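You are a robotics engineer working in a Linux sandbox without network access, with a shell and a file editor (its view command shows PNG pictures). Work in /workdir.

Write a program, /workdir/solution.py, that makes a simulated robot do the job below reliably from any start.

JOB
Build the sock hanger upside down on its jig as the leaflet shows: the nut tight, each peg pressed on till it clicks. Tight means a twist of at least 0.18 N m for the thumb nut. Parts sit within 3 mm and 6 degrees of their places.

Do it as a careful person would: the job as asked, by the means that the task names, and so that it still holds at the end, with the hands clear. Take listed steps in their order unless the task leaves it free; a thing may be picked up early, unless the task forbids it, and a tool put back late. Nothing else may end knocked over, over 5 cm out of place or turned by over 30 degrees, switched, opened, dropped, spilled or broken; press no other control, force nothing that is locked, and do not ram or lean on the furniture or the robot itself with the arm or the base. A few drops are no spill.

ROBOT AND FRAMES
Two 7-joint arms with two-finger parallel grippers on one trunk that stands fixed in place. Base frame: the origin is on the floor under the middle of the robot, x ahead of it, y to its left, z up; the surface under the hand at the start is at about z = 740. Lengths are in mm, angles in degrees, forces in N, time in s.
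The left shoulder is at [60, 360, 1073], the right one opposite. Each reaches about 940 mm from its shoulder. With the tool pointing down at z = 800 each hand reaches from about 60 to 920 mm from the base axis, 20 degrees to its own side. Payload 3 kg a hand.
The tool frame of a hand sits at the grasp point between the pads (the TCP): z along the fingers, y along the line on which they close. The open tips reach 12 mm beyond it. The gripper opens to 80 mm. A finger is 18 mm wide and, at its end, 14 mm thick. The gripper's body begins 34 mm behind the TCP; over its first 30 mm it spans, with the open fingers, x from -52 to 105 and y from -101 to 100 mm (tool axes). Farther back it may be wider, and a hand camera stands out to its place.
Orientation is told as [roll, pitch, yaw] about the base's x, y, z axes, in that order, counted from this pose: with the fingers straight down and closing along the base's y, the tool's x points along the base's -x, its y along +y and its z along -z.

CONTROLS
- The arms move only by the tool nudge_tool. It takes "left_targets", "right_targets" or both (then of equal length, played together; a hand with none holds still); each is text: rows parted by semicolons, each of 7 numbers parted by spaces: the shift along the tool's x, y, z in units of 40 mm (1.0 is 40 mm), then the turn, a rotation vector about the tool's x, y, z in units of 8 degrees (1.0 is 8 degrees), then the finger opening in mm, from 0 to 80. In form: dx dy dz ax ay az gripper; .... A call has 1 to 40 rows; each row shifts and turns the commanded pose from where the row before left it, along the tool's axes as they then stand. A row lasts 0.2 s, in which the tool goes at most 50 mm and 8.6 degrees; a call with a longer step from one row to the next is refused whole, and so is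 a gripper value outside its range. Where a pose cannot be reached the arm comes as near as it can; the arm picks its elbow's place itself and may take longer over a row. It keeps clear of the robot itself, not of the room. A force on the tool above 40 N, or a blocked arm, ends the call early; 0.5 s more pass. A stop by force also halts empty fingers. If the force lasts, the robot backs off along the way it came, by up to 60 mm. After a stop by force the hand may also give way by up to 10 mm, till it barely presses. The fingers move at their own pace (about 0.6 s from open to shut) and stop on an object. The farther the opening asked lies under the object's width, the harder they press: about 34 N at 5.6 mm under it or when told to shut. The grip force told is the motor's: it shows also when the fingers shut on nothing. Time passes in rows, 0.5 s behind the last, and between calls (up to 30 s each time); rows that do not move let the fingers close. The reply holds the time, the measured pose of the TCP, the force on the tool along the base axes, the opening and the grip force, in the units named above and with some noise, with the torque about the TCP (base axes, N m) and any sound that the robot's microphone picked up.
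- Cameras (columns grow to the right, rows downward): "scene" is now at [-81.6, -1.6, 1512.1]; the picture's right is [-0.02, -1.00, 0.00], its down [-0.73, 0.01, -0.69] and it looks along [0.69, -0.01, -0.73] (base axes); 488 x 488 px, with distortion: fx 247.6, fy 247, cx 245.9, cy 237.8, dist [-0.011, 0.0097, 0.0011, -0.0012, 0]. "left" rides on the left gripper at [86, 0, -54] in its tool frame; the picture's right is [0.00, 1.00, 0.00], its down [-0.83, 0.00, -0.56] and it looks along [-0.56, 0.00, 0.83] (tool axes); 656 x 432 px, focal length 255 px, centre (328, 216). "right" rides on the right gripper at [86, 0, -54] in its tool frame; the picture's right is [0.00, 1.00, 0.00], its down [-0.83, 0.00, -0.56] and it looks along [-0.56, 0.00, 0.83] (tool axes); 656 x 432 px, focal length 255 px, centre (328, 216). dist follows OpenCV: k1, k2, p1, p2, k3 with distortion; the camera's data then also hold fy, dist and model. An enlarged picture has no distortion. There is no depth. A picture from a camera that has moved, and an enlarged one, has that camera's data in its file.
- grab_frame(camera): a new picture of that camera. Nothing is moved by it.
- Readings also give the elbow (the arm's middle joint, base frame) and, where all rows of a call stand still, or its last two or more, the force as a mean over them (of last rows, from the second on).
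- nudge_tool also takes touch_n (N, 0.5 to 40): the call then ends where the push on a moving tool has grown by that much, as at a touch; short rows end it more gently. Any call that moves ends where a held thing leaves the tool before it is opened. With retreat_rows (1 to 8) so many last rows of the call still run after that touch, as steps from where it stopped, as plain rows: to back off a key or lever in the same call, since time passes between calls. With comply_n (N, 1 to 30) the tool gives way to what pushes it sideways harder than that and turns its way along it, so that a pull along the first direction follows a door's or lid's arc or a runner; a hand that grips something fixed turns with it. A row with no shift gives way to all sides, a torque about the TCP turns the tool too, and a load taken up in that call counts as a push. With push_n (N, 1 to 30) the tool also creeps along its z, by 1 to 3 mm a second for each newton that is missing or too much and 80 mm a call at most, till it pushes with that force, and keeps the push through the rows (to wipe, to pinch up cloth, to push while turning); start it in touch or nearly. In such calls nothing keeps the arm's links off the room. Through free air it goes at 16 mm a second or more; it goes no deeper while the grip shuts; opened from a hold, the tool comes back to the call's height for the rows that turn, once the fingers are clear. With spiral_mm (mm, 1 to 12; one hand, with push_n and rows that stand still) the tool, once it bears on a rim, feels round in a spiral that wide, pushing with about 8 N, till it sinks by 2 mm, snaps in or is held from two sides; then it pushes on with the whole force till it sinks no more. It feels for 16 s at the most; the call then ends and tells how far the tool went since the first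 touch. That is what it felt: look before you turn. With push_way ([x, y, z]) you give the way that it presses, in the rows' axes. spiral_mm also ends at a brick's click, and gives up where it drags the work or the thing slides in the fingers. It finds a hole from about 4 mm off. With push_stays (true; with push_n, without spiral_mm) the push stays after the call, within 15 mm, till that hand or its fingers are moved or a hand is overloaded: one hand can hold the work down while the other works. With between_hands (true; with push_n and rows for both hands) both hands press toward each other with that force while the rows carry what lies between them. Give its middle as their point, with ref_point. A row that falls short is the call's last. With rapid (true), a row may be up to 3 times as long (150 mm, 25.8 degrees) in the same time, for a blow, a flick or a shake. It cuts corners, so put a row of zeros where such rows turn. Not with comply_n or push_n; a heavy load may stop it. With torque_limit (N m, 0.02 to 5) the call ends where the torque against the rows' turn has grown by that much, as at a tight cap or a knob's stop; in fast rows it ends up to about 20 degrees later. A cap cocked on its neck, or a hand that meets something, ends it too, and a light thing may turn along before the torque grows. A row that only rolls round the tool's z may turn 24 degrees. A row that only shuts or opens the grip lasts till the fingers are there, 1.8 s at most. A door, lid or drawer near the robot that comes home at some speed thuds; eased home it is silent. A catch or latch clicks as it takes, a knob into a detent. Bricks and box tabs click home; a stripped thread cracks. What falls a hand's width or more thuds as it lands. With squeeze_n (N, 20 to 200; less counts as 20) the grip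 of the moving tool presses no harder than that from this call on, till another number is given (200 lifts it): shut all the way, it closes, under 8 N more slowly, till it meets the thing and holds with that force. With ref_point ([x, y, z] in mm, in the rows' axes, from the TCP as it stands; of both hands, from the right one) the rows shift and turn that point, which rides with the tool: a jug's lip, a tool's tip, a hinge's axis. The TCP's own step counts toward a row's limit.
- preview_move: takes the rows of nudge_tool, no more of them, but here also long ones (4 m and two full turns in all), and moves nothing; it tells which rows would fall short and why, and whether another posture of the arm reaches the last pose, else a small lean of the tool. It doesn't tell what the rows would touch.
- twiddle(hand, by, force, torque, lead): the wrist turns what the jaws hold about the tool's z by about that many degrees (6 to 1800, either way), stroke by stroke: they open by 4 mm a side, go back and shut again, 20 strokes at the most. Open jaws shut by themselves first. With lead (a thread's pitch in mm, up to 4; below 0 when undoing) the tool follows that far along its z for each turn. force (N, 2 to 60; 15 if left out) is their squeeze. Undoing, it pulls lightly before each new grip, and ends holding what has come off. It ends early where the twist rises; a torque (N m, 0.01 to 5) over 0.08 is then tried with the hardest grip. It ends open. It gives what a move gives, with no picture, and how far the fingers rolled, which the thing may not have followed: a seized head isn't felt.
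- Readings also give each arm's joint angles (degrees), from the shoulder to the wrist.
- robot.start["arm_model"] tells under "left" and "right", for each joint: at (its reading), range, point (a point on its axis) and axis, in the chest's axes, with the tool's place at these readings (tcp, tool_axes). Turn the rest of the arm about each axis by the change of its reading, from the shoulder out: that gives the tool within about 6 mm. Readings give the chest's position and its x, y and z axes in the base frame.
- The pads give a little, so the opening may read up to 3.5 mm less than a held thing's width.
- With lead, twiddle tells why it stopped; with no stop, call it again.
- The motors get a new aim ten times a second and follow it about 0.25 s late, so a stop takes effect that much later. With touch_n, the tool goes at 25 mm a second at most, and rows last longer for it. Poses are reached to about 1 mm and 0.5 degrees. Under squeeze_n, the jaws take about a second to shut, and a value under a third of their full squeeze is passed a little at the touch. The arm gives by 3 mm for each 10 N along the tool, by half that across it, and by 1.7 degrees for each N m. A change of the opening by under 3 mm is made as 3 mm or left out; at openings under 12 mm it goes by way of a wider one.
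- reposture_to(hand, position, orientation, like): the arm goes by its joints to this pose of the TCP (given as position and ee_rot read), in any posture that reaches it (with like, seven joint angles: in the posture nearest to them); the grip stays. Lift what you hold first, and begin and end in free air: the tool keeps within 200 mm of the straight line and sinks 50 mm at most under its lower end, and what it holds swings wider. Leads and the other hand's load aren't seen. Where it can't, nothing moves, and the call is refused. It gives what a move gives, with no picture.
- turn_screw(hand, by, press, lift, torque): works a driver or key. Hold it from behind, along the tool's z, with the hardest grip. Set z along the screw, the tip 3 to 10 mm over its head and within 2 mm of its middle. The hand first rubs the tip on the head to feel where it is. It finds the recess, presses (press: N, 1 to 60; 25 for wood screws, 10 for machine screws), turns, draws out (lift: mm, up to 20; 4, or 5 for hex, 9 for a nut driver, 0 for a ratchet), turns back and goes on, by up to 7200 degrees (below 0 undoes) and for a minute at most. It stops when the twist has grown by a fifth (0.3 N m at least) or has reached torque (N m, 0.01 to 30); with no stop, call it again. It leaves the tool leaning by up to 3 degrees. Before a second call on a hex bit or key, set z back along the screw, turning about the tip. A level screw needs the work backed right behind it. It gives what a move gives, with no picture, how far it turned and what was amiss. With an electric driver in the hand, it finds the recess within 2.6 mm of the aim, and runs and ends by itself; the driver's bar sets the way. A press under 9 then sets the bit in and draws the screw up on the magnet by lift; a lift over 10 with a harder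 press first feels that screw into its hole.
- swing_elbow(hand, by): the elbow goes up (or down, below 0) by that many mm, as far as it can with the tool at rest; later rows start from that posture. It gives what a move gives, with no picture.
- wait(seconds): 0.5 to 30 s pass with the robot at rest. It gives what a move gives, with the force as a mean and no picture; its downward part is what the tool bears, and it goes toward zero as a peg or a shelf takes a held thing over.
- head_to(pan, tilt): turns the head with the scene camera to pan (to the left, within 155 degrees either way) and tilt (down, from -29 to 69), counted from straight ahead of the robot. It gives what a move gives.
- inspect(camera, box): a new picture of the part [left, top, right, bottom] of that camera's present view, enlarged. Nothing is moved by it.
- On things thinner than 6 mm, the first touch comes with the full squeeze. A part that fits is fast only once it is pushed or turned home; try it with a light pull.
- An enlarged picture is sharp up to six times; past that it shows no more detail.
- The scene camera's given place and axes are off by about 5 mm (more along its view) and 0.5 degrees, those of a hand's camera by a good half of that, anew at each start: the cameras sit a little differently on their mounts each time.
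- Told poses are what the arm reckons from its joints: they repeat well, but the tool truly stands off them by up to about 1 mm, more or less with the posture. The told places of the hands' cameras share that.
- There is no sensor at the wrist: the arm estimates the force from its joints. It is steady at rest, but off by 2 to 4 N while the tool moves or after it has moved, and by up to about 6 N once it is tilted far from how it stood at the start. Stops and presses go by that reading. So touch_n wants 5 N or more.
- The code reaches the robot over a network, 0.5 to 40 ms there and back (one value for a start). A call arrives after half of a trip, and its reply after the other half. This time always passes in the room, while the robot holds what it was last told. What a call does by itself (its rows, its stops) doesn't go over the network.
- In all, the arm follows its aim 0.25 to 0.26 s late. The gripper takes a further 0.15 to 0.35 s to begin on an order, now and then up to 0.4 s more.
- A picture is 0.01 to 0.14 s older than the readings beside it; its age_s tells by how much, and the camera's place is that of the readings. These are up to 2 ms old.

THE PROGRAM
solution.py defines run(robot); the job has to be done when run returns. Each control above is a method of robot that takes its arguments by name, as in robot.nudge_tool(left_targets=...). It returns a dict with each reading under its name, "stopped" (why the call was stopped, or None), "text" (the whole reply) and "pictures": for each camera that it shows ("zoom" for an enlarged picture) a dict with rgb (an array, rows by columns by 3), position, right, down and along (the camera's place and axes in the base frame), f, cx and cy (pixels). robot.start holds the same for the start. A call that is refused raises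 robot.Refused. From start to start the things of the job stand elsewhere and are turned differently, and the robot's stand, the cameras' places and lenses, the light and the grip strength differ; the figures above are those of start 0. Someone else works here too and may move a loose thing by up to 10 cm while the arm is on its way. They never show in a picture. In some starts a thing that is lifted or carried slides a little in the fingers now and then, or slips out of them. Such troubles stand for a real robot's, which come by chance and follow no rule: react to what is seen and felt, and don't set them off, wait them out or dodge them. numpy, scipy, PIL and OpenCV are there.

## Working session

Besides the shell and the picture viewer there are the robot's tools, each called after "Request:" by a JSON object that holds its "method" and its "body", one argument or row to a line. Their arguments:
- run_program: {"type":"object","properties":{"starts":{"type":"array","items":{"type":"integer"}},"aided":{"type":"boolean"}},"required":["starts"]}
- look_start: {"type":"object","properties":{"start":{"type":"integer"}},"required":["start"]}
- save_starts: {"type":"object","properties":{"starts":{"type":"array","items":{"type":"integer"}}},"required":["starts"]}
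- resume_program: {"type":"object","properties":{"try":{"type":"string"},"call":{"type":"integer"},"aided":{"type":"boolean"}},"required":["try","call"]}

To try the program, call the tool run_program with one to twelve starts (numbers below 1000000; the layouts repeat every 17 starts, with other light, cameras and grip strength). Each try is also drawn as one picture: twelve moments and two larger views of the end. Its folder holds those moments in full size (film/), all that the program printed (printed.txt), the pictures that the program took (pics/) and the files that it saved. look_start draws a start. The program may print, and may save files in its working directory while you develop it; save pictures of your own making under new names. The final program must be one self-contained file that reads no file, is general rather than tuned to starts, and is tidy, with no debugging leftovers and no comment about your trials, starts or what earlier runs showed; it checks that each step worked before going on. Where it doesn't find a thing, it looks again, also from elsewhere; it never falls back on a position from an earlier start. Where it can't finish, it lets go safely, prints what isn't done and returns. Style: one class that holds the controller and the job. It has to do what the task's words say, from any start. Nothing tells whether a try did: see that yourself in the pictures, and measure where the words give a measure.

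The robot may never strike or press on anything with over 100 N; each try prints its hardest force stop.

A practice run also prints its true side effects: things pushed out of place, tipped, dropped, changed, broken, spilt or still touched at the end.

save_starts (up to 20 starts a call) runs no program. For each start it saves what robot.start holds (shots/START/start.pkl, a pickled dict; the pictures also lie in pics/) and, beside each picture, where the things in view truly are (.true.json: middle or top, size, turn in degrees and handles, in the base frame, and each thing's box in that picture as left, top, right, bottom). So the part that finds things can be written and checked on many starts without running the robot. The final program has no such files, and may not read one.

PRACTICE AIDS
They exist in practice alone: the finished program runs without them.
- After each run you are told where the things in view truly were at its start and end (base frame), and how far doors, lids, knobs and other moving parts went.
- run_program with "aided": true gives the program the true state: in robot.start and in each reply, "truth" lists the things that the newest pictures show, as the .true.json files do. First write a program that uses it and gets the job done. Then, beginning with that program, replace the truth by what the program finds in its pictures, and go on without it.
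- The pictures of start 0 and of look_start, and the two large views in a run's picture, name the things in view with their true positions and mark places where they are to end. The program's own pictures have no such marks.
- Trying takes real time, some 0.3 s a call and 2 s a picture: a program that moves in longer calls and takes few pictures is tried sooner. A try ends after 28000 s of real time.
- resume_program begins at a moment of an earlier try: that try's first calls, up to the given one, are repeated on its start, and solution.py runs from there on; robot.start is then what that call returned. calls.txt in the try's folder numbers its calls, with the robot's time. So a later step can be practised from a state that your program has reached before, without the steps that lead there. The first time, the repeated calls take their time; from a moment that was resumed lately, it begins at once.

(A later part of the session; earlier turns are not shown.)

```bash
cd /workdir/src; cat a_head.py b_motion.py
```

```text
"""Builds the sock hanger upside down on its jig, in the order of the leaflet.

Parts are found by their colours and measured by fitting their edges in the hand cameras'
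pictures. Poses are 4 x 4 matrices in the base frame; lengths are in mm, angles in degrees.
"""
from itertools import product
from types import SimpleNamespace

import cv2
import numpy as np
from numpy.linalg import inv, norm
from scipy.ndimage import gaussian_filter1d
from scipy.optimize import least_squares
from scipy.spatial import ConvexHull, cKDTree
from scipy.spatial.transform import Rotation

TABLE = 740.0
HANDS = ('left', 'right')
PEGS = ('red', 'yellow', 'blue')
COLOURS = {'jig': 'wood', 'board': 'wood', 'hub': 'white', 'arm': 'teal', 'disc': 'white', 'nut': 'black',
           'red': 'red', 'yellow': 'yellow', 'blue': 'blue'}
ENTRY = {'arm': 9.0, 'disc': 35.5, 'nut': 15.5, 'red': 9.5, 'yellow': 8.0, 'blue': 8.0}  # from first touch to seat
THREAD, PITCH, TORQUE = 8.0, 1.25, 0.28
PLAY = 1.2  # how far the hub can turn in its slot; the nut winds it clockwise to that stop
SPLAY = 0.17  # how far a pressing hand gives outward for each mm of push
PROBES = ((0, 0), (0, 0.7), (0, -0.7), (0.8, 0), (-0.8, 0), (0.8, 1.2), (0.8, -1.2), (-0.8, 1.2), (-0.8, -1.2))
DOWN = np.diag([-1.0, 1.0, -1.0, 1.0])


def at(x=0.0, y=0.0, z=0.0):
    pose = np.eye(4)
    pose[:3, 3] = x, y, z
    return pose


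def offset(step):
    """The pose for a shift and a rotation vector, six numbers in all."""
    pose = at(*step[:3])
    pose[:3, :3] = cv2.Rodrigues(np.radians(np.array(step[3:], float)))[0]
    return pose


def turn(axis, angle):
    return offset([0, 0, 0] + [angle * (axis == name) for name in 'xyz'])


def spin(pose):
    return Rotation.from_matrix(pose[:3, :3]).as_rotvec(degrees=True)


def slant(pose):
    """The angle between a pose's z axis and the vertical."""
    return np.degrees(np.arccos(np.clip(pose[2, 2], -1, 1)))


def fallen(pose):
    return slant(pose) > 45


def azimuth(vector):
    return np.degrees(np.arctan2(vector[1], vector[0]))


def carry(pose, points):
    return np.asarray(points, float) @ pose[:3, :3].T + pose[:3, 3]


def tool(x, y, z, side, lean=0.0):
    """A tool pose with the camera toward azimuth `side` and the fingers leaning that way."""
    return at(x, y, z) @ turn('z', side + 180) @ DOWN @ turn('y', lean)


def block(x0, x1, y0, y1, z0, z1):
    return np.array([[x, y, z] for x in (x0, x1) for y in (y0, y1) for z in (z0, z1)], float)


def lathe(*profile, x=0.0, y=0.0, sides=24):
    """Rings round a vertical axis, one for each (radius, height)."""
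    a = np.arange(sides) * 2 * np.pi / sides
    return np.vstack([np.c_[x + r * np.cos(a), y + r * np.sin(a), np.full(sides, z)] for r, z in profile])


def shape(solids=(), holes=(), lines=(), pitch=1.2):
    """Convex solids with samples along their edges.

    A sample holds its place, the edge's direction, the normals of the two faces that meet
    there, and whether the edge is sharp; a blunt edge shows only on the outline.
    """
    edges, planes, up = [], [], np.array([0.0, 0.0, 1.0])
    for solid in solids:
        hull = ConvexHull(solid)
        normals = hull.equations[:, :3]
        planes.append(np.unique(hull.equations.round(5), axis=0))
        for i, (corners, neighbours) in enumerate(zip(hull.simplices, hull.neighbors)):
            for k, j in enumerate(neighbours):
                flatness = normals[i] @ normals[j]
                if j > i and flatness < 0.99999:
                    edges.append((*solid[np.delete(corners, k)], normals[i], normals[j], flatness < 0.85))
    edges += [(a, b, up, up, True) for rim in holes for a, b in zip(rim, np.roll(rim, 1, 0))]
    edges += [(np.array(a), np.array(b), normal, normal, True) for a, b, normal in lines]
    samples = []
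    for a, b, *faces in edges:
        count = max(1, round(norm(b - a) / pitch))
        samples += [np.hstack([a + (b - a) * (i + 0.5) / count, (b - a) / norm(b - a), *faces]) for i in range(count)]
    samples = np.array(samples)
    box = np.array([samples[:, :3].min(0), samples[:, :3].max(0)])
    return SimpleNamespace(solids=list(solids), planes=planes, edges=samples, box=box, middle=box.mean(0))


def hanger_shapes():
    """Every thing of the job in its own frame: z up as built, the origin under its middle."""
    quarters = [turn('z', angle) for angle in (0, 90, 180, 270)]
    wedge = np.array([[x, y, z] for x, y in ((8.65, 8.65), (26.8, 8.65), (20, 20), (8.65, 26.8)) for z in (0, 7.1)])
    pin = lathe((3, 0), (3, 8), (2, 9), x=19, sides=12)
    bolt = lathe((4, 8.5), (4, 44), (2.8, 45.5))
    peg_body = np.array([[sx * half, sy * 5.9, z] for half, z in ((9.05, 12), (4.5, 55.7), (1, 57.4))
                         for sx in (-1, 1) for sy in (-1, 1)])
    peg = shape([lathe((6.5, 0), (6.5, 12)), peg_body])
    return {
        'jig': shape([block(-130, 130, -22, 22, 0, 8), block(-22, 22, -130, 130, 0, 8), block(-15, 15, -22, 22, 8, 72)]
                     + [carry(q, block(62, 126, -9, 9, 8, 75.5)) for q in quarters], pitch=3),
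        'hub': shape([lathe((29, -3.5), (29, 0)), lathe((6.5, 0), (6.5, 8.5)), bolt]
                     + [carry(q, solid) for q in quarters for solid in (wedge, pin)]),
        'board': shape([block(-80, 80, -42, 42, 0, 10)], pitch=3),
        'arm': shape([block(-61, 61, -8, 8, 0, 10)]
                     + [lathe((2.45, 10), (2.45, 17.3), (1.8, 18), x=x, sides=12) for x in (5, 49)],
                     [lathe((3.55, 10), x=-50)]),
        'disc': shape([lathe((27, 0), (27, 4), sides=48), lathe((10, 4), (10, 12))], [lathe((4.8, 12))]),
        'nut': shape([lathe((14.9, 0), (14.9, 12), sides=36)], [lathe((4.4, 12))]),
        **{colour: peg for colour in PEGS},
    }


def resting_poses(kind):
    """How a thing can lie on a level top, each with the turn after which it looks the same."""
    if kind in PEGS:
        return [(np.eye(4), 180), (at(z=6.5) @ turn('x', 90), 360), (at(z=10.25) @ turn('y', 96), 360)]
    return {
        'jig': [(np.eye(4), 90)],
        'board': [(np.eye(4), 180)],
        'arm': [(np.eye(4), 360), (at(z=8) @ turn('x', 90), 360), (at(z=8) @ turn('x', -90), 360)],
        'disc': [(np.eye(4), 1), (at(z=12) @ turn('x', 180), 1)],
        'nut': [(np.eye(4), 1), (at(z=14.9) @ turn('x', 90), 180)],
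    }[kind]


def hand_boxes(opening=None):
    """Boxes round the hand's body, camera, flange and, given an opening, fingers: corners in the tool frame."""
    boxes = [((-20, -100, -50), (20, 100, -34)), ((-32, -100, -127), (32, 100, -50)),
             ((-52, -16, -84), (-30, 16, -47)), ((70, -14, -72), (104, 14, -38)),
             ((20, -14, -100), (80, 14, -62)), ((-46, -46, -260), (46, 46, -100)),
             ((-34, -80, -155), (34, 80, -100)), ((-24, -97, -148), (24, 97, -100))]
    fingers = (8.8, 0, 14.4, -6, 8), (5.5, 0, 14.4, 8, 12), (10, 5, 23, -18, -6), (11, 10, 34, -34, -18)
    for x, near, far, z0, z1 in fingers if opening else ():
        near, far = near + opening / 2, far + opening / 2
        boxes += [((-x, near, z0), (x, far, z1)), ((-x, -far, z0), (x, -near, z1))]
    return np.array(boxes, float)


class HangerBuilder:
    """Controls the two arms and their cameras, and does the job with them."""

    def __init__(self, robot):
        self.robot = robot
        self.state = robot.start
        self.arms = robot.start['arm_model']
        self.chest = np.array(robot.start['chest position'], float)
        self.shapes = hanger_shapes()
        self.hand_corners = self.corners(hand_boxes())
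        self.opening = {hand: 80.0 for hand in HANDS}
        self.lens = {hand: robot.start['pictures'][hand] for hand in HANDS}
        self.mount = {hand: inv(self.tcp(hand)) @ self.camera_pose(self.lens[hand]) for hand in HANDS}
        self.parked = set()
        self.loose = []
        self.built = []
        self.jig = self.hub = self.home = self.held = None
        self.pressing = {}
        self.clicked = self.tight = False

    # ---- kinematics

    def tcp(self, hand):
        pose = at(*self.state[hand + '_position'])
        pose[:3, :3] = Rotation.from_euler('xyz', self.state[hand + '_ee_rot'], degrees=True).as_matrix()
        return pose @ DOWN

    def shoulder(self, hand):
        return self.chest + self.arms[hand]['point'][0]

    def bearing(self, hand, point):
        return azimuth(np.array(point[:2]) - self.shoulder(hand)[:2])

    def forward(self, hand, angles):
        arm, pose = self.arms[hand], at(*self.chest)
        for axis, point, zero, angle in zip(arm['axis'], arm['point'], arm['at'], angles):
            joint = offset([0, 0, 0, *np.array(axis) / norm(axis) * (angle - zero)])
            joint[:3, 3] = point - joint[:3, :3] @ point
            pose = pose @ joint
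        end = at(*arm['tcp'])
        end[:3, :3] = Rotation.from_matrix(np.array(arm['tool_axes']).T).as_matrix()
        return pose @ end

    def stretch(self, hand, pose):
        """The reach to spare at a tool pose, the last joint's rough angle, and the middles of the wrist's two knuckles."""
        x, y, z = carry(inv(pose), self.shoulder(hand)) + [0, 0, 207]
        side, distance = 1 if hand == 'right' else -1, np.hypot(x, y)
        wrist = np.array([[88 * x - inward * y, 88 * y + inward * x, -207 * distance] for inward in (0, 50 * side)])
        roll = (azimuth((x, -y)) * side + 225) % 360 - 225
        return 719.4 - np.hypot(z, distance - 88), roll, carry(pose, wrist / distance)

    def posture(self, hand, pose):
        """Joint angles for a tool pose with the elbow up, and by how much they miss it."""
        limits = np.array(self.arms[hand]['range'], float) + [4, -4]
        limits[3, 0] = 30
        heading = self.bearing(hand, pose[:3, 3]) * (1 if hand == 'right' else -1)
        guess = np.clip([heading, 45, 0, 80, 0, 55, self.stretch(hand, pose)[1]], limits[:, 0] + 1, limits[:, 1] - 1)

        def error(angles):
            miss = inv(pose) @ self.forward(hand, angles)
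            return np.r_[miss[:3, 3], 300 * cv2.Rodrigues(miss[:3, :3])[0].ravel(), 0.003 * angles[2]]

        result = least_squares(error, guess, bounds=limits.T, max_nfev=60)
        return result.x, norm(result.fun[:6])

    def within_reach(self, hand, pose):
        """The pose, drawn toward the shoulder as far as the arm's length asks."""
        back = -turn('z', self.bearing(hand, pose[:3, 3]))[:3, 0]
        for _ in range(200):
            if self.stretch(hand, pose)[0] > 4:
                break
            pose = at(*2 * back) @ pose
        return pose

    # ---- motion

    def move(self, hand, *poses, pace=45.0, rest=0, **options):
        """Take the tool along straight lines through the poses; tell whether a touch ended the move."""
        here, steps = self.pressing.pop(hand, self.tcp(hand)) if poses else None, []
        for pose in poses:
            leg = inv(here) @ pose
            count = int(max(norm(leg[:3, 3]) / pace, norm(spin(leg)) / 8.2)) + 1
            for i in range(count):
                axes = offset([0, 0, 0, *spin(leg) * i / count])[:3, :3]
                steps.append([*axes.T @ leg[:3, 3] / count / 40, *spin(leg) / count / 8])
            here = pose
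        rows = [' '.join('%.5f' % value for value in [*step, self.opening[hand]]) for step in steps + [[0] * 6] * rest]
        for first in range(0, len(rows), 40):
            self.state = self.robot.nudge_tool(**{hand + '_targets': ';'.join(rows[first:first + 40])}, **options)
            self.clicked |= any(sound in str(self.state.get('heard')) for sound in ('snap', 'click'))
            stop = self.state['stopped'] or ''
            if self.held and ('left the tool' in stop or self.state[hand + '_grip_width'] < self.held.width - 5):
                kind, self.held = self.held.kind, None
                raise RuntimeError('the %s slipped out of the fingers' % self.title(kind))
            if any('out of reach' in key for key in self.state):
                raise RuntimeError('the %s arm fell short of a pose' % hand)
            if stop and not options:
                raise RuntimeError('the %s arm was stopped: %s' % (hand, stop))
            if stop:
                return True
        if options and poses:
            self.pressing[hand] = poses[-1]
        return False

    def grip(self, hand, opening):
        self.opening[hand] = opening
        self.move(hand, rest=1)
        return self.state[hand + '_grip_width']

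    def safe(self, hand, pose):
        """The pose, raised till the hand and its load pass over all that stands on the table."""
        points = self.corners(hand_boxes(80))
        if self.held:
            points = np.vstack([points, carry(self.held.in_hand, np.vstack(self.shapes[self.held.kind].solids))])
        top = max([TABLE + 121] + [self.cloud(thing)[:, 2].max() for thing in self.built + self.loose])
        return self.within_reach(hand, at(z=max(0, top + 22 - carry(pose, points)[:, 2].min())) @ pose)

    def travel(self, hand, goal, opening=None):
        """Bring a hand to a pose over the table, with the other one out of the way."""
        self.park(*set(HANDS) - {hand})
        self.parked.discard(hand)
        self.swing(hand, goal, opening)

    def swing(self, hand, goal, opening):
        """Go up, across on a path that suits the joints, and down to the goal."""
        start, end = self.safe(hand, self.tcp(hand)), self.safe(hand, goal)
        if start[2, 3] > self.tcp(hand)[2, 3] + 1:
            self.move(hand, start)
        if opening is not None:
            self.opening[hand] = opening
        first, last = np.array(self.state[hand + '_joint angles']), self.posture(hand, end)[0]
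        count = int(np.abs(last - first).max() / 7) + 2
        path = [self.safe(hand, self.forward(hand, first + (last - first) * i / count)) for i in range(1, count)]
        self.move(hand, *path, end)
        self.move(hand, goal, pace=30, rest=2)

    def park(self, *hands):
        for hand in hands:
            if hand not in self.parked:
                self.swing(hand, tool(430, 430 if hand == 'left' else -430, 1050, 180), 80)
                self.parked.add(hand)

    @staticmethod
    def corners(boxes):
        return np.vstack([block(*box.T.ravel()) for box in boxes])

    def cloud(self, thing):
        return carry(thing.pose, self.shapes[thing.kind].edges[::2, :3])

    @staticmethod
    def title(kind):
        return kind + ' peg' if kind in PEGS else kind
```

```bash
cd /workdir/src; cat c_camera.py d_find.py
```

```text
    # ---- pictures and edge fitting

    @staticmethod
    def camera_pose(picture):
        pose = at(*picture['position'])
        pose[:3, :3] = Rotation.from_matrix(np.c_[picture['right'], picture['down'], picture['along']]).as_matrix()
        return pose

    def view(self, hand, picture=None, pose=None):
        """A hand camera's view from a tool pose: that of a picture, or just its geometry."""
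        pose = self.tcp(hand) if pose is None else pose
        data = picture or self.lens[hand]
        return SimpleNamespace(
            pose=pose @ self.mount[hand], f=data['f'], centre=np.array([data['cx'], data['cy']]) - 0.5,
            size=np.array(data['rgb'].shape[1::-1]), fingers=[(self.fingers(self.state[hand + '_grip_width']), pose)],
            image=picture and cv2.GaussianBlur(picture['rgb'].astype(np.float32), (0, 0), 0.7))

    @staticmethod
    def fingers(width):
        """The two fingers, a little enlarged, as things that hide what lies behind them."""
        pad = block(-9.8, 9.8, -0.5, 15.5, -6.5, 12.5)
        shank = np.vstack([block(-10, 10, 4, 16, -7, -6), block(-15, 15, 18, 42, -46, -45)])
        return shape([(solid + [0, width / 2, 0]) * [1, side, 1] for solid in (pad, shank) for side in (1, -1)], pitch=99)

    def photo(self, hand, points=None, least=0.22):
        """A new view of the hand's camera, enlarged on the points if there are any."""
        if points is None:
            return self.view(hand, self.robot.grab_frame(camera=hand)['pictures'][hand])
        whole = self.view(hand)
        pixels = self.project(whole, points).clip(0, whole.size)
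        half = whole.size / 2 * np.clip(((np.ptp(pixels, axis=0) + 36) / whole.size).max(), least, 1)
        middle = np.clip((pixels.min(0) + pixels.max(0)) / 2, half, whole.size - half)
        box = [int(value) for value in (*(middle - half), *(middle + half))]
        return self.view(hand, self.robot.inspect(camera=hand, box=box)['pictures']['zoom'])

    def calibrate(self, hand):
        """Correct where the camera sits on the hand from the edges of the wide open pads."""
        gap, lines = self.state[hand + '_grip_width'] / 2, []
        for side in (1, -1):
            lines += [((8.8, side * (gap + 9.6), -4.5), (8.8, side * (gap + 9.6), 6), (1, 0, 0)),
                      ((8.8, side * (gap + 2.5), 9.55), (8.8, side * (gap + 8), 9.55), (1, 0, 0)),
                      ((-8.8, side * (gap + 3), -5.7), (-8.8, side * (gap + 8.5), -5.7), (0, 0, -1))]
        to_camera = inv(self.mount[hand])
        pads = shape(lines=[(*carry(to_camera, ends), to_camera[:3, :3] @ normal) for *ends, normal in lines], pitch=0.3)
        views = [self.photo(hand, carry(self.tcp(hand), [[0, side * (gap + 4), 3]])) for side in (1, -1)]
        error = np.eye(4)
        for search, brighter in ((7, 40), (1, 255)):
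            dimmed = [SimpleNamespace(**{**vars(view), 'pose': np.eye(4), 'image': np.minimum(
                view.image, np.percentile(view.image, 6, axis=(0, 1)).astype(np.float32) + brighter)}) for view in views]
            error, share = self.fit(dimmed, pads, error, (2, 2, 2, 0.2, 0.2, 0.2), search)
        if share > 0.85:
            self.mount[hand] = self.mount[hand] @ inv(error)
        return share > 0.85

    @staticmethod
    def project(view, points):
        points = carry(inv(view.pose), points)
        return view.centre + view.f * points[..., :2] / np.maximum(points[..., 2:], 1)

    @staticmethod
    def ground(view, pixels, height):
        """Where the rays through these pixels meet a level plane."""
        flat = (np.asarray(pixels, float) - view.centre) / view.f
        rays = np.concatenate([flat, np.ones_like(flat[..., :1])], -1) @ view.pose[:3, :3].T
        return view.pose[:3, 3] + rays * (height - view.pose[2, 3]) / np.minimum(rays[..., 2:], -1e-3)

    @staticmethod
    def behind(points, eye, form):
        """Which points the solids of a shape hide from the eye, all in the shape's frame."""
        distance = norm(eye - points, axis=1)
        rays, hidden = (eye - points) / distance[:, None], np.zeros(len(points), bool)
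        for planes in form.planes:
            rate = rays @ planes[:, :3].T
            crossing = -(points @ planes[:, :3].T + planes[:, 3] + 0.02) / np.where(abs(rate) < 1e-9, 1e-9, rate)
            enter = np.where(rate < 0, crossing, 0.05).max(1).clip(0.05)
            hidden |= enter < np.minimum(np.where(rate >= 0, crossing, np.inf).min(1), distance)
        return hidden

    def visible(self, view, form, pose, screens=()):
        """The edge samples of a shape that the view should show; screens are (shape, pose) of other things."""
        edges = form.edges
        sight = carry(inv(pose), view.pose[:3, 3]) - edges[:, :3]
        one, other = (sight * edges[:, 6:9]).sum(1) > 0, (sight * edges[:, 9:12]).sum(1) > 0
        pixels = self.project(view, carry(pose, edges[:, :3]))
        framed = ((pixels > 4) & (pixels < view.size - 5)).all(1)
        edges = edges[framed & np.where(edges[:, 12] > 0, one | other, one != other)]
        for screen, place in [(form, pose), *screens]:
            points = carry(inv(place) @ pose, edges[:, :3])
            edges = edges[~self.behind(points, carry(inv(place), view.pose[:3, 3]), screen)]
        return edges

    def across(self, view, edges, pose):
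        """The pixels of edge samples and the directions across the edges there."""
        pixels = self.project(view, carry(pose, edges[:, :3]))
        along = self.project(view, carry(pose, edges[:, :3] + 0.1 * edges[:, 3:6])) - pixels
        return pixels, along[:, ::-1] * [1, -1] / (norm(along, axis=1, keepdims=True) + 1e-9)

    @staticmethod
    def sample(image, pixels):
        pixels = pixels.astype(np.float32)
        return cv2.remap(image, pixels[..., 0], pixels[..., 1], cv2.INTER_LINEAR, borderMode=cv2.BORDER_REPLICATE)

    def best_shift(self, view, pixels, normals, reach):
        """Move all samples together onto the picture's edges; rare directions count as much as common ones."""
        step = max(1.0, reach / 20)
        image = cv2.GaussianBlur(view.image, (0, 0), 0.7 * step)
        line = np.arange(-int(reach / step), int(reach / step) + 1) * step
        shifts = np.stack(np.meshgrid(line, line), -1).reshape(-1, 2)
        few = slice(None, None, max(1, len(pixels) // 300))
        slope = sum(self.sample(cv2.Sobel(image, cv2.CV_32F, 1 - axis, axis) * step / 8, pixels[few, None] + shifts)
                    * normals[few, axis, None, None] for axis in (0, 1))
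        rarity = 1 / ((normals[few] @ normals[few].T) ** 8).sum(1)
        score = rarity @ np.sqrt(norm(slope, axis=2).clip(0, 40)) * (1 - 0.15 * (shifts ** 2).sum(1) / reach ** 2)
        return pixels + shifts[score.argmax()], np.ones(len(pixels))

    def nearest_edges(self, view, pixels, normals, reach):
        """Move each sample onto the strongest edge near it; also give the trust in that edge."""
        line = np.arange(-reach - 2, reach + 2.01, 0.5)
        grid = pixels[:, None] + normals[:, None] * line[:, None]
        profile = sum(self.sample(view.image, grid + aside * normals[:, None, ::-1] * [1, -1])
                      for aside in (-1.5, 0, 1.5)) / 3
        slope = 2 * norm(gaussian_filter1d(profile, 1.2, axis=1, order=1), axis=2)
        peaks = (slope[:, 1:-1] > slope[:, :-2]) & (slope[:, 1:-1] >= slope[:, 2:])
        score = peaks * np.sqrt(slope[:, 1:-1]) * np.exp(-(line[1:-1] / reach) ** 2)
        best = score.argmax(1) + 1
        before, peak, after = (slope[np.arange(len(pixels)), best + k] for k in (-1, 0, 1))
        distance = line[best] + (0.25 * (before - after) / np.minimum(before - 2 * peak + after, -1e-6)).clip(-0.5, 0.5)
        return pixels + normals * distance[:, None], np.clip((peak - 2) / 4, 0, 1) * (score.max(1) > 0)

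    def fit(self, views, form, pose, leeway, search, screens=(), pivot=None):
        """Fit a shape's edges to pictures, starting up to `search` mm off.

        The leeway tells how freely the shape may shift and turn along its own axes, or those of
        the pivot. Returned are the pose and the share of the visible edge samples that were found.
        """
        leeway, step = np.array(leeway, float) + 1e-4, np.zeros(6)
        pivot = pose if pivot is None else pivot
        arm = inv(pivot) @ pose
        for stage, distance in enumerate((search, 2.0, search, 2.0, 1.2, 0.7, 0.5, 0.4)):
            now, matches, coarse = pivot @ offset(step) @ arm, [], stage in (0, 2)
            for view in views:
                edges = self.visible(view, form, now, screens)
                if len(edges) >= 10:
                    scale = view.f / np.median(carry(inv(view.pose) @ now, edges[:, :3])[:, 2])
                    reach = max(2.0, min(distance, search) * scale)
                    pixels, normals = self.across(view, edges, now)
                    found, trust = (self.best_shift if coarse else self.nearest_edges)(view, pixels, normals, reach)
                    tolerance = np.full(len(edges), 50.0 if coarse else max(0.6, reach / 3))
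                    weight = trust * 12 / len(edges) / max(0.3, 0.15 * scale) ** 2 / (9 if coarse else 1)
                    matches.append((view, carry(arm, edges[:, :3]), found, normals, trust, tolerance, weight))
            if not matches:
                return pose, 0.0
            trust, tolerance, weight = (np.concatenate([match[k] for match in matches]) for k in (4, 5, 6))

            def misses(trial):
                return np.concatenate([((self.project(seen, carry(pivot @ offset(trial), points)) - goal) * way).sum(1)
                                       for seen, points, goal, way, *_ in matches])

            for _ in range(4):
                miss = misses(step)
                slopes = np.array([(misses(step + tiny) - miss) / 0.01 for tiny in np.eye(6) * 0.01]).T
                weights = weight / (1 + (miss / tolerance) ** 2)
                step = step - np.linalg.solve(slopes.T @ (slopes * weights[:, None]) + np.diag(leeway ** -2),
                                              slopes.T @ (weights * miss) + step / leeway ** 2)
        return pivot @ offset(step) @ arm, np.mean(trust * (abs(miss) < 2 * tolerance))

    # ---- finding things

    def silhouette(self, view, things, grow=0, corner=(0, 0), size=None):
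        """The pixels that these (shape, pose) pairs cover, in the picture or in a window of it."""
        canvas = np.zeros((view.size if size is None else size)[::-1], np.uint8)
        for form, pose in things:
            for solid in form.solids:
                pixels = (self.project(view, carry(pose, solid)) - corner).clip(-3000, 3000)
                cv2.fillConvexPoly(canvas, cv2.convexHull(np.int32(pixels.round())), 1)
        return cv2.dilate(canvas, np.ones((2 * grow + 1,) * 2, np.uint8)) > 0

    def placed(self, things):
        return [(self.shapes[thing.kind], thing.pose) for thing in things]

    @staticmethod
    def colour_masks(view):
        """The pixels of each colour, with the grey table as the measure of the light."""
        pixels = view.image[::4, ::4].reshape(-1, 3)
        saturation = np.ptp(pixels, axis=1) / (pixels.max(1) + 1)
        grey = np.median(pixels[saturation <= min(0.25, np.median(saturation))], axis=0)
        hue, sat, value = cv2.split(cv2.cvtColor(view.image / grey, cv2.COLOR_RGB2HSV))
        around = cv2.medianBlur(np.uint8(value[::4, ::4].clip(0, 2.5) * 100), 35)
        level = value * 100 / np.maximum(cv2.resize(around, value.shape[::-1]), 1)
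        lit = value > 0.25
        return {
            'teal': (hue > 150) & (hue < 200) & (sat > 0.35) & lit,
            'blue': (hue > 205) & (hue < 255) & (sat > 0.36) & lit,
            'red': ((hue < 14) | (hue > 340)) & (sat > 0.5) & lit,
            'yellow': (hue > 37) & (hue < 68) & (sat > 0.8 - 0.02 * (hue - 37).clip(0, 12)) & lit,
            'tinted': (hue > 33) & (hue < 68) & (sat > 0.68) | (hue > 205) & (hue < 290) & (sat > 0.18),
            'wood': (hue > 18) & (hue < 48) & (sat > 0.24) & (sat < 0.75),
            'white': (level > 1.17) & (sat < 0.2),
            'black': (level < 0.55) & (value < 0.5) & (sat < 0.35),
        }

    def supports(self, view, pixel):
        """The heights of the tops that a thing seen at this pixel may lie on."""
        heights = [TABLE]
        for thing in self.loose + self.built:
            if thing.kind in ('board', 'jig'):
                top = self.cloud(thing)[:, 2].max()
                x, y, _ = abs(carry(inv(thing.pose), self.ground(view, pixel, top + 15)))
                if thing.kind == 'board' and x < 82 and y < 44:
                    heights = [top]
                elif thing.kind == 'jig' and max(x, y) < 130 and min(x, y) < 40:
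                    heights.append(top + 8)
        return heights

    def lay_over(self, view, kind, weights, pixel, rest, period, height):
        """The pose, lying in a given way near a pixel, whose silhouette gathers the most weight."""
        form = self.shapes[kind]
        middle = carry(rest, form.middle)
        spot = self.ground(view, pixel, height + middle[2])
        span = norm(form.edges[:, :3] - form.middle, axis=1).max()
        half = int(1.4 * span * view.f / (view.pose[2, 3] - spot[2])) + 4
        corner = np.int32(pixel) - half
        window = cv2.getRectSubPix(weights, (3 * half, 3 * half), tuple(corner + half - 0.5))
        best = (-np.inf, None)
        for yaw in np.arange(0, period, np.clip(250 / span, 4, 12)):
            pose = at(*spot) @ turn('z', yaw) @ at(*-middle) @ rest
            stamp = self.silhouette(view, [(form, pose)], corner=corner, size=(2 * half, 2 * half))
            _, score, _, place = cv2.minMaxLoc(cv2.matchTemplate(window, np.float32(stamp), cv2.TM_CCORR))
            if score > best[0]:
                best = score, at(*self.ground(view, pixel + place - half / 2, spot[2]) - spot) @ pose
        return best

    def explain(self, wide, close, kind, blob, weights, screens):
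        """How well a thing of this kind explains a blob, and in which pose."""
        form, pixel = self.shapes[kind], np.argwhere(blob).mean(0)[::-1]
        heights = [TABLE] if COLOURS[kind] == 'wood' else self.supports(wide, pixel)
        guesses = [self.lay_over(wide, kind, weights, pixel, *rest, height)
                   for rest in resting_poses(kind) for height in heights]
        most, best = max(score for score, _ in guesses), (0.0, None)
        for guess in [pose for score, pose in guesses if score >= 0.6 * most]:
            middle = carry(guess, form.middle)
            standing_peg = kind in PEGS and not fallen(guess)
            for yaw in range(0, 180, 20) if standing_peg else (0, 180) if kind in ('arm', *PEGS) else (0,):
                pose = at(*middle) @ turn('z', yaw) @ at(*-middle) @ guess
                pose, share = self.fit_lying(close, kind, pose, 5, screens)
                cover = self.silhouette(wide, [(form, pose)])
                near = blob & self.silhouette(wide, [(form, pose)], grow=12)
                overlap = (cover & blob).sum() / max(1, (cover & (weights != 0) | near).sum())
                quality = share * np.sqrt(overlap) * (0.93 if fallen(pose) else 1)
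                if quality > best[0] and (cover & blob).sum() > (0.25 if kind in PEGS else 0.4) * cover.sum():
                    best = quality, pose
        return best

    def fit_lying(self, view, kind, pose, search, screens):
        """Fit a thing that stays on its level top, whichever of its sides it lies on."""
        upward = abs(pose[2, :3]) > 0.8
        leeway = np.r_[np.where(upward, 0, 4), np.where(upward, 10, 0)]
        return self.fit([view], self.shapes[kind], pose, leeway, search, screens)

    def close_up(self, hand, wide, blob, close_ups):
        """An enlarged view of a blob; one that was taken already is used again."""
        rim = cv2.dilate(np.uint8(blob), np.ones((11, 11), np.uint8))
        points = self.ground(wide, np.argwhere(rim)[:, ::-1], TABLE)
        for view in close_ups:
            pixels = self.project(view, points)
            if (pixels > 0).all() and (pixels < view.size).all():
                return view
        close_ups.append(self.photo(hand, points, least=0.3))
        return close_ups[-1]

    @staticmethod
    def below(view, point, slope):
        return norm((point - view.pose[:3, 3])[:2]) < slope * (view.pose[2, 3] - TABLE)

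    def detect(self, hand, wide, kind, masks, close_ups):
        """The things of a kind that the view shows from above, apart from those known already."""
        colour, form = COLOURS[kind], self.shapes[kind]
        screens = wide.fingers + self.placed(self.built)
        hidden = self.silhouette(wide, screens, grow=3)
        known = self.placed(thing for thing in self.built + self.loose if thing.kind == kind)
        own = masks[colour] & ~self.silhouette(wide, known, grow=4)
        if colour in ('white', 'black', 'wood'):
            own &= ~hidden
        hidden |= np.any([masks[other] for other in ('teal', 'tinted', *PEGS)], axis=0)
        weights = np.float32(np.where(own, 1, np.where(hidden, 0, -1)))
        weights[[0, -1]] = weights[:, [0, -1]] = 0
        own = cv2.morphologyEx(np.uint8(own), cv2.MORPH_OPEN, np.ones((3, 3), np.uint8))
        count, labels = cv2.connectedComponents(cv2.dilate(own, np.ones((13 if colour == 'wood' else 3,) * 2, np.uint8)))
        found = []
        for label in range(1, count):
            blob = (labels == label) & (own > 0)
            while blob.any() and not (blob[[1, -2]].any() or blob[:, [1, -2]].any()):
                spot = self.ground(wide, np.argwhere(blob).mean(0)[::-1], TABLE)
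                size = blob.sum() / max(1, self.silhouette(wide, [(form, at(*spot))]).sum())
                reach = min(norm((spot - self.shoulder(side))[:2]) for side in HANDS)
                least, most = (0.2, 8) if kind in PEGS else (0.35, 3)
                if not (self.below(wide, spot, 0.75) and reach < 960 and least < size < most):
                    break
                close = wide if colour == 'wood' else self.close_up(hand, wide, blob, close_ups)
                quality, pose = self.explain(wide, close, kind, blob, weights, screens)
                if quality < 0.4:
                    break
                found.append(SimpleNamespace(kind=kind, pose=pose, quality=quality))
                cover = self.silhouette(wide, [(form, pose)], grow=4)
                blob, weights[cover] = blob & ~cover, 0
        return sorted(found, key=lambda thing: -thing.quality)

    def look_from_above(self, x, y):
        """Bring a hand's camera over a point, with the hand that is at work if it reaches there."""
        poses = {hand: at(x, y, TABLE + 215) @ turn('z', self.bearing(hand, (x, y))) @ tool(-47, 0, 0, 0, 30)
                 for hand in HANDS}
        hand = max(HANDS, key=lambda side: self.stretch(side, poses[side])[0] + 90 * (side not in self.parked))
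        self.travel(hand, self.within_reach(hand, poses[hand]), 80)
        return hand, self.photo(hand)

    def survey(self, x, y):
        """Look down at a point and note anew the loose things that lie round it."""
        hand, wide = self.look_from_above(x, y)
        masks, close_ups = self.colour_masks(wide), []
        covered, earlier = self.silhouette(wide, wide.fingers, grow=12), []
        for thing in self.loose:
            middle = carry(thing.pose, self.shapes[thing.kind].middle)
            column, row = np.int32(self.project(wide, middle).clip(0, wide.size - 1))
            if self.below(wide, middle, 0.6) and not covered[row, column]:
                earlier.append(thing)
                self.forget(thing)
        for kind in ('board', 'arm', 'disc', 'nut', *PEGS):
            wanted = self.count(kind) - sum(thing.kind == kind for thing in self.built)
            found = self.detect(hand, wide, kind, masks, close_ups) if wanted else []
            unexplained = masks[COLOURS[kind]] & ~self.silhouette(wide, self.placed(found), grow=3)
            found += [thing for thing in earlier if thing.kind == kind
                      and unexplained[self.silhouette(wide, self.placed([thing]))].mean() > 0.4]
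            older = [thing for thing in self.loose if thing.kind == kind]
            for thing in (found + older)[wanted:]:
                self.forget(thing)
            self.loose += found[:wanted]

    def forget(self, thing):
        self.loose = [other for other in self.loose if other is not thing]

    @staticmethod
    def count(kind):
        return 4 if kind in ('arm', 'yellow', 'blue') else 1

    def stations(self):
        """Points that the cameras look down on to cover the table within the arms' reach."""
        return [(x, y * side) for x, y in ((740, 220), (640, 60), (860, 120), (640, 400), (860, 400), (700, 580))
                for side in (1, -1)]

    def search(self, kind):
        """Look over the table till every loose thing of a kind is known."""
        points = sorted(self.stations(), key=lambda point: (point[1] > 0) == (kind in PEGS))
        board_seen = False
        while points and sum(thing.kind == kind for thing in self.loose + self.built) < self.count(kind):
            boards = [thing for thing in self.loose if thing.kind == 'board']
            if kind in PEGS and boards and not board_seen:
                points.insert(0, boards[0].pose[:2, 3])
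                board_seen = True
            self.survey(*points.pop(0))
        things = [thing for thing in self.loose if thing.kind == kind]
        if not things:
            raise RuntimeError('no %s was found' % self.title(kind))
        return things

    def find_jig(self):
        """Find the jig and the hub on it; the hub's frame has its y axis along the jig's slot."""
        for x, y in [(720, -10)] + self.stations():
            hand, wide = self.look_from_above(x, y)
            for jig in self.detect(hand, wide, 'jig', self.colour_masks(wide), []):
                jig.pose = max((jig.pose @ turn('z', angle) for angle in (0, 90, 180, 270)), key=lambda pose: pose[0, 0])
                hub = SimpleNamespace(kind='hub', pose=jig.pose @ at(z=76), parent=None, seat=np.eye(4))
                close = self.photo(hand, self.cloud(hub))
                hub.pose, share = self.fit([close], self.shapes['hub'], hub.pose, (3, 3, 0, 0, 0, 2), 4, close.fingers)
                if share > 0.4:
                    jig.parent = None
                    self.jig, self.hub, self.built = jig, hub, [jig, hub]
                    self.home = at(*(hub.pose - jig.pose)[:3, 3]) @ jig.pose
                    return
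        raise RuntimeError('the jig with its hub was not found')
```

```bash
cd /workdir/src; cat e_plan.py
```

```text
    # ---- choosing grasps

    @staticmethod
    def tip(lean):
        """How far the lowest corner of a leaning finger lies under the TCP."""
        return 12 * np.cos(np.radians(lean)) + 8.8 * np.sin(np.radians(abs(lean)))

    @staticmethod
    def symmetry(kind):
        return [turn('z', angle) for angle in range(0, 360, 360 if kind == 'arm' else 180 if kind in PEGS else 15)]

    @staticmethod
    def gap(boxes, points):
        """The least distance between points and boxes, up to 25 mm."""
        points = points[((points > boxes[:, 0].min(0) - 25) & (points < boxes[:, 1].max(0) + 25)).all(1)]
        outside = np.maximum(boxes[:, None, 0] - points, points - boxes[:, None, 1]).clip(0)
        return np.sqrt((outside ** 2).sum(2).min(initial=625))

    def obstacles(self, *apart):
        """Points on all things but the given ones, drawn out downward so that they stand for a way from above."""
        points = np.vstack([self.cloud(thing) for thing in self.built + self.loose
                            if not any(thing is other for other in apart)])
        points = np.vstack([points - [0, 0, depth] for depth in (0, 12, 28, 48)])
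        return points[np.unique(points[:, :3] // 2 @ [1e6, 1e3, 1], return_index=True)[1]]

    def effort(self, hand, pose, opening, obstacles, margin=2.5):
        """A cost that grows as a tool pose nears the arm's limits or the things round it; endless past them."""
        spare, roll, wrist = self.stretch(hand, pose)
        lowest = min(carry(pose, self.hand_corners)[:, 2].min(), wrist[:, 2].min() - 72)
        if spare < margin or not -200 < roll < 117 or lowest < TABLE + 3 or slant(pose) < 113:
            return np.inf
        room = min(self.gap(hand_boxes(opening), carry(inv(pose), obstacles)), norm(obstacles - wrist[:, None], axis=2).min() - 72)
        return np.inf if room < margin else 14 / room + 8 / spare + max(0, roll - 95) / 12

    def grasps(self, thing):
        """Ways to hold a thing: a cost, the tool's pose in the thing's frame, and the width."""
        kind, leans = thing.kind, (0, 10, 20, 27, 33, 38, 42, 46)
        if fallen(thing.pose):
            ways = self.lying_grasps(thing)
        elif kind == 'arm':
            ways = [(abs(lean) / 20 + (x + 22) / 25, tool(x, 0, self.tip(lean) + 2, side, lean), 16)
                    for x, side, lean in product((-22, -12, 0, 16), (0, 180), (-12, *leans[:6]))]
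        elif kind in PEGS:
            ways = [(lean / 15 + (z - 52) / 8, tool(0, 0, z, 0, lean), 11.8)
                    for z, lean in product((52, 57), (0, 8, 15, 19, 26, 33, 40, 43))]
        else:
            floor, width = (4.7, 20) if kind == 'disc' else (1.5, 29)
            ways = [(lean / 20, tool(0, 0, floor + self.tip(lean), 0, lean), width) for lean in leans]
        own = self.shapes[kind].edges[:, :3]
        return [way for way in ways if self.gap(hand_boxes(), carry(inv(way[1]), own)) > 2]

    def lying_grasps(self, thing):
        """Level grasps on a thing that has fallen over; from the leaning ones a turn of the hand stands it up."""
        kind, pose, leans = thing.kind, thing.pose, (0, -12, 15, 30)
        if kind == 'arm':
            axis, places = pose[:3, 0], [((x, 0, 5), 10) for x in (-12, -30, 27)]
        elif kind in PEGS:
            axis, leans = pose[:3, 2], leans + (-25, 48, 51)
            places = [((0, 0, z), 11.8 if abs(pose[2, 0]) > 0.7 else 21.6 - 0.208 * z) for z in (25, 38, 50)]
        else:
            axis, places, leans = pose[:3, 2], [((0, 0, 6), 29)] * (kind == 'nut'), leans + (-25, 49)
        ways = []
        for (place, width), way, lean in product(places, (0, 180), leans):
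            x, y, z = carry(pose, place)
            grasp = tool(x, y, z - 3.8 + self.tip(lean), azimuth(axis) + way, lean)
            ways.append((abs(lean) / 40, inv(pose) @ grasp, width))
        return ways

    def holds(self, thing, obstacles):
        """The grasps in which a hand can take a thing where it lies."""
        turns, options = self.symmetry(thing.kind)[:1 if fallen(thing.pose) else None], []
        for hand, (number, (cost, grasp, width)), twist, (play, extra) in product(
                HANDS, enumerate(self.grasps(thing)), turns, ((11, 0), (6, 1.5))):
            cost += extra + 0.5 * (hand in self.parked)
            cost += self.effort(hand, thing.pose @ twist @ grasp, width + play, obstacles)
            if cost < np.inf:
                options.append(SimpleNamespace(cost=cost, hand=hand, thing=thing, number=number, twist=twist,
                                               grasp=twist @ grasp, width=width, opening=width + play))
        return options

    def plans(self, thing, seats, *apart):
        """For each of the seats that a thing can be brought to, the best way to do it."""
        obstacles, turns = self.obstacles(thing, *apart), self.symmetry(thing.kind)
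        holds = self.holds(thing, obstacles)
        for seat in seats:
            ends, options = {}, []
            for hold in holds:
                if (key := (hold.hand, hold.number)) not in ends:
                    grasp = inv(hold.twist) @ hold.grasp
                    ends[key] = min(((self.effort(hold.hand, seat @ twist @ grasp, hold.width + 9, obstacles), seat @ twist)
                                     for twist in turns), key=lambda end: end[0])
                cost, goal = ends[key]
                if cost < np.inf:
                    options.append(SimpleNamespace(**{**vars(hold), 'cost': hold.cost + cost}, goal=goal @ inv(hold.twist)))
            for option in sorted(options, key=lambda option: option.cost)[:20]:
                if all(self.posture(option.hand, pose @ option.grasp)[1] < 0.5 for pose in (thing.pose, option.goal)):
                    yield option
                    break

    def plan(self, things, seat, *apart):
        """The best way to bring one of the things into the pose of a seat, or None."""
        options = [option for thing in things for option in self.plans(thing, [seat], *apart)]
        return min(options, key=lambda option: option.cost, default=None)

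    @staticmethod
    def moved(thing, pose):
        return SimpleNamespace(kind=thing.kind, pose=pose)

    def free_places(self, thing, attitude=np.eye(4)):
        """Poses for a thing, upright or in a given attitude, on bare table beside the jig; the nearest first."""
        form, obstacles = self.shapes[thing.kind], self.obstacles(thing)[:, :2]
        body = carry(attitude, form.edges[:, :3])
        rest = at(*-carry(attitude, form.middle)[:2], -body[:, 2].min()) @ attitude
        room = 25 + norm(carry(rest, form.edges[:, :3])[:, :2], axis=1).max()
        spots = [carry(self.jig.pose, [x, y * side, 0])
                 for x, y, side in product((-130, -90, -30, 30), (90, 130, 190, 250, 310, 380), (1, -1))]
        spots = [spot for spot in spots if norm(obstacles - spot[:2], axis=1).min() > room]
        waiting = [other.pose[:2, 3] for other in self.loose if fallen(other.pose) and not fallen(thing.pose)]
        spots.sort(key=lambda spot: 2 * spot[0] + (-norm(spot[:2] - waiting[0]) if waiting else
                                                   norm(spot[:2] - thing.pose[:2, 3])))
        yaws = range(0, 360 if slant(attitude) > 1 else 360 // len(self.symmetry(thing.kind)), 45)
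        return [at(*spot[:2], TABLE) @ turn('z', yaw) @ rest for spot in spots[:12 if fallen(attitude) else 30] for yaw in yaws]

    def plan_upright(self, thing, seat, *apart):
        """A way to stand a thing where it can be taken to the seat; a peg off its narrow side may rock the last bit."""
        narrow = thing.kind in PEGS and abs(thing.pose[2, 0]) > 0.7
        places = self.free_places(thing, turn('y', 6 * narrow))
        return next((plan for plan in self.plans(thing, places, *apart)
                     if self.plan([self.moved(thing, plan.goal)], seat, thing, *apart)), None)

    def plan_detour(self, things, seat):
        """A way to stand one of the things in the open, or else to lay a fallen one where it can be righted."""
        for thing in things:
            if plan := self.plan_upright(thing, seat):
                return plan
        for thing in things:
            for plan in self.plans(thing, self.free_places(thing, thing.pose) if fallen(thing.pose) else ()):
                if thing.kind == 'arm' or self.plan_upright(self.moved(thing, plan.goal), seat, thing):
                    return plan
        return None

    def plan_clearing(self, things, seat):
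        """A way to move aside the nearest of the parts that stand round one of the things."""
        for thing in things:
            middle = carry(thing.pose, self.shapes[thing.kind].middle)
            others = [other for other in self.loose if other is not thing and other.kind != 'board']
            for other in sorted(others, key=lambda other: norm(other.pose[:2, 3] - middle[:2])):
                if norm(other.pose[:2, 3] - middle[:2]) < 140 and not fallen(other.pose):
                    if first := self.plan_upright(other, seat):
                        return first
        return None

    def plan_drag(self, things, seat):
        """A way to draw one of the things into the open with one fingertip of the wide open hand."""
        for thing in things:
            obstacles, body = self.obstacles(thing), self.cloud(thing)
            if fallen(thing.pose) and self.holds(thing, obstacles):
                continue
            top = np.r_[carry(thing.pose, self.shapes[thing.kind].middle)[:2], body[:, 2].max()]
            presses = []
            for hand, side, lean, finger in product(HANDS, range(0, 360, 10), (-10, 0, 10, 22, 33, 44, 52), (47, -47)):
                pose = tool(0, 0, 0, side, lean)
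                pose = at(*top - carry(pose, [-5.5 * np.sign(lean), finger, 12])) @ pose
                presses.append((self.effort(hand, pose, 80, obstacles, 4), hand, pose))
            presses = sorted((press for press in presses if press[0] < np.inf), key=lambda press: press[0])[:12]
            options = []
            for angle, (length, extra) in product(range(0, 360, 30), ((70, 0), (30, 4))):
                way = carry(turn('z', angle), [length, 0, 0])
                steps = [at(*way * share) for share in (0.1, 0.25, 0.5, 0.75, 1)]
                if min(cKDTree(obstacles).query(carry(step, body))[0].min() for step in steps) < 4:
                    continue
                for cost, hand, pose in presses:
                    cost += extra + sum(self.effort(hand, step @ pose, 80, obstacles, 4) for step in steps) / 3
                    options.append(SimpleNamespace(cost=cost, hand=hand, thing=thing, start=pose, way=way))
            tried = []
            for option in sorted(options, key=lambda option: option.cost):
                if option.cost < np.inf and not any(option.way is way for way in tried):
                    tried.append(option.way)
                    moved = self.moved(thing, at(*option.way) @ thing.pose)
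                    if self.holds(moved, obstacles) if fallen(thing.pose) else self.plan([moved], seat, thing):
                        return option
        return None
```

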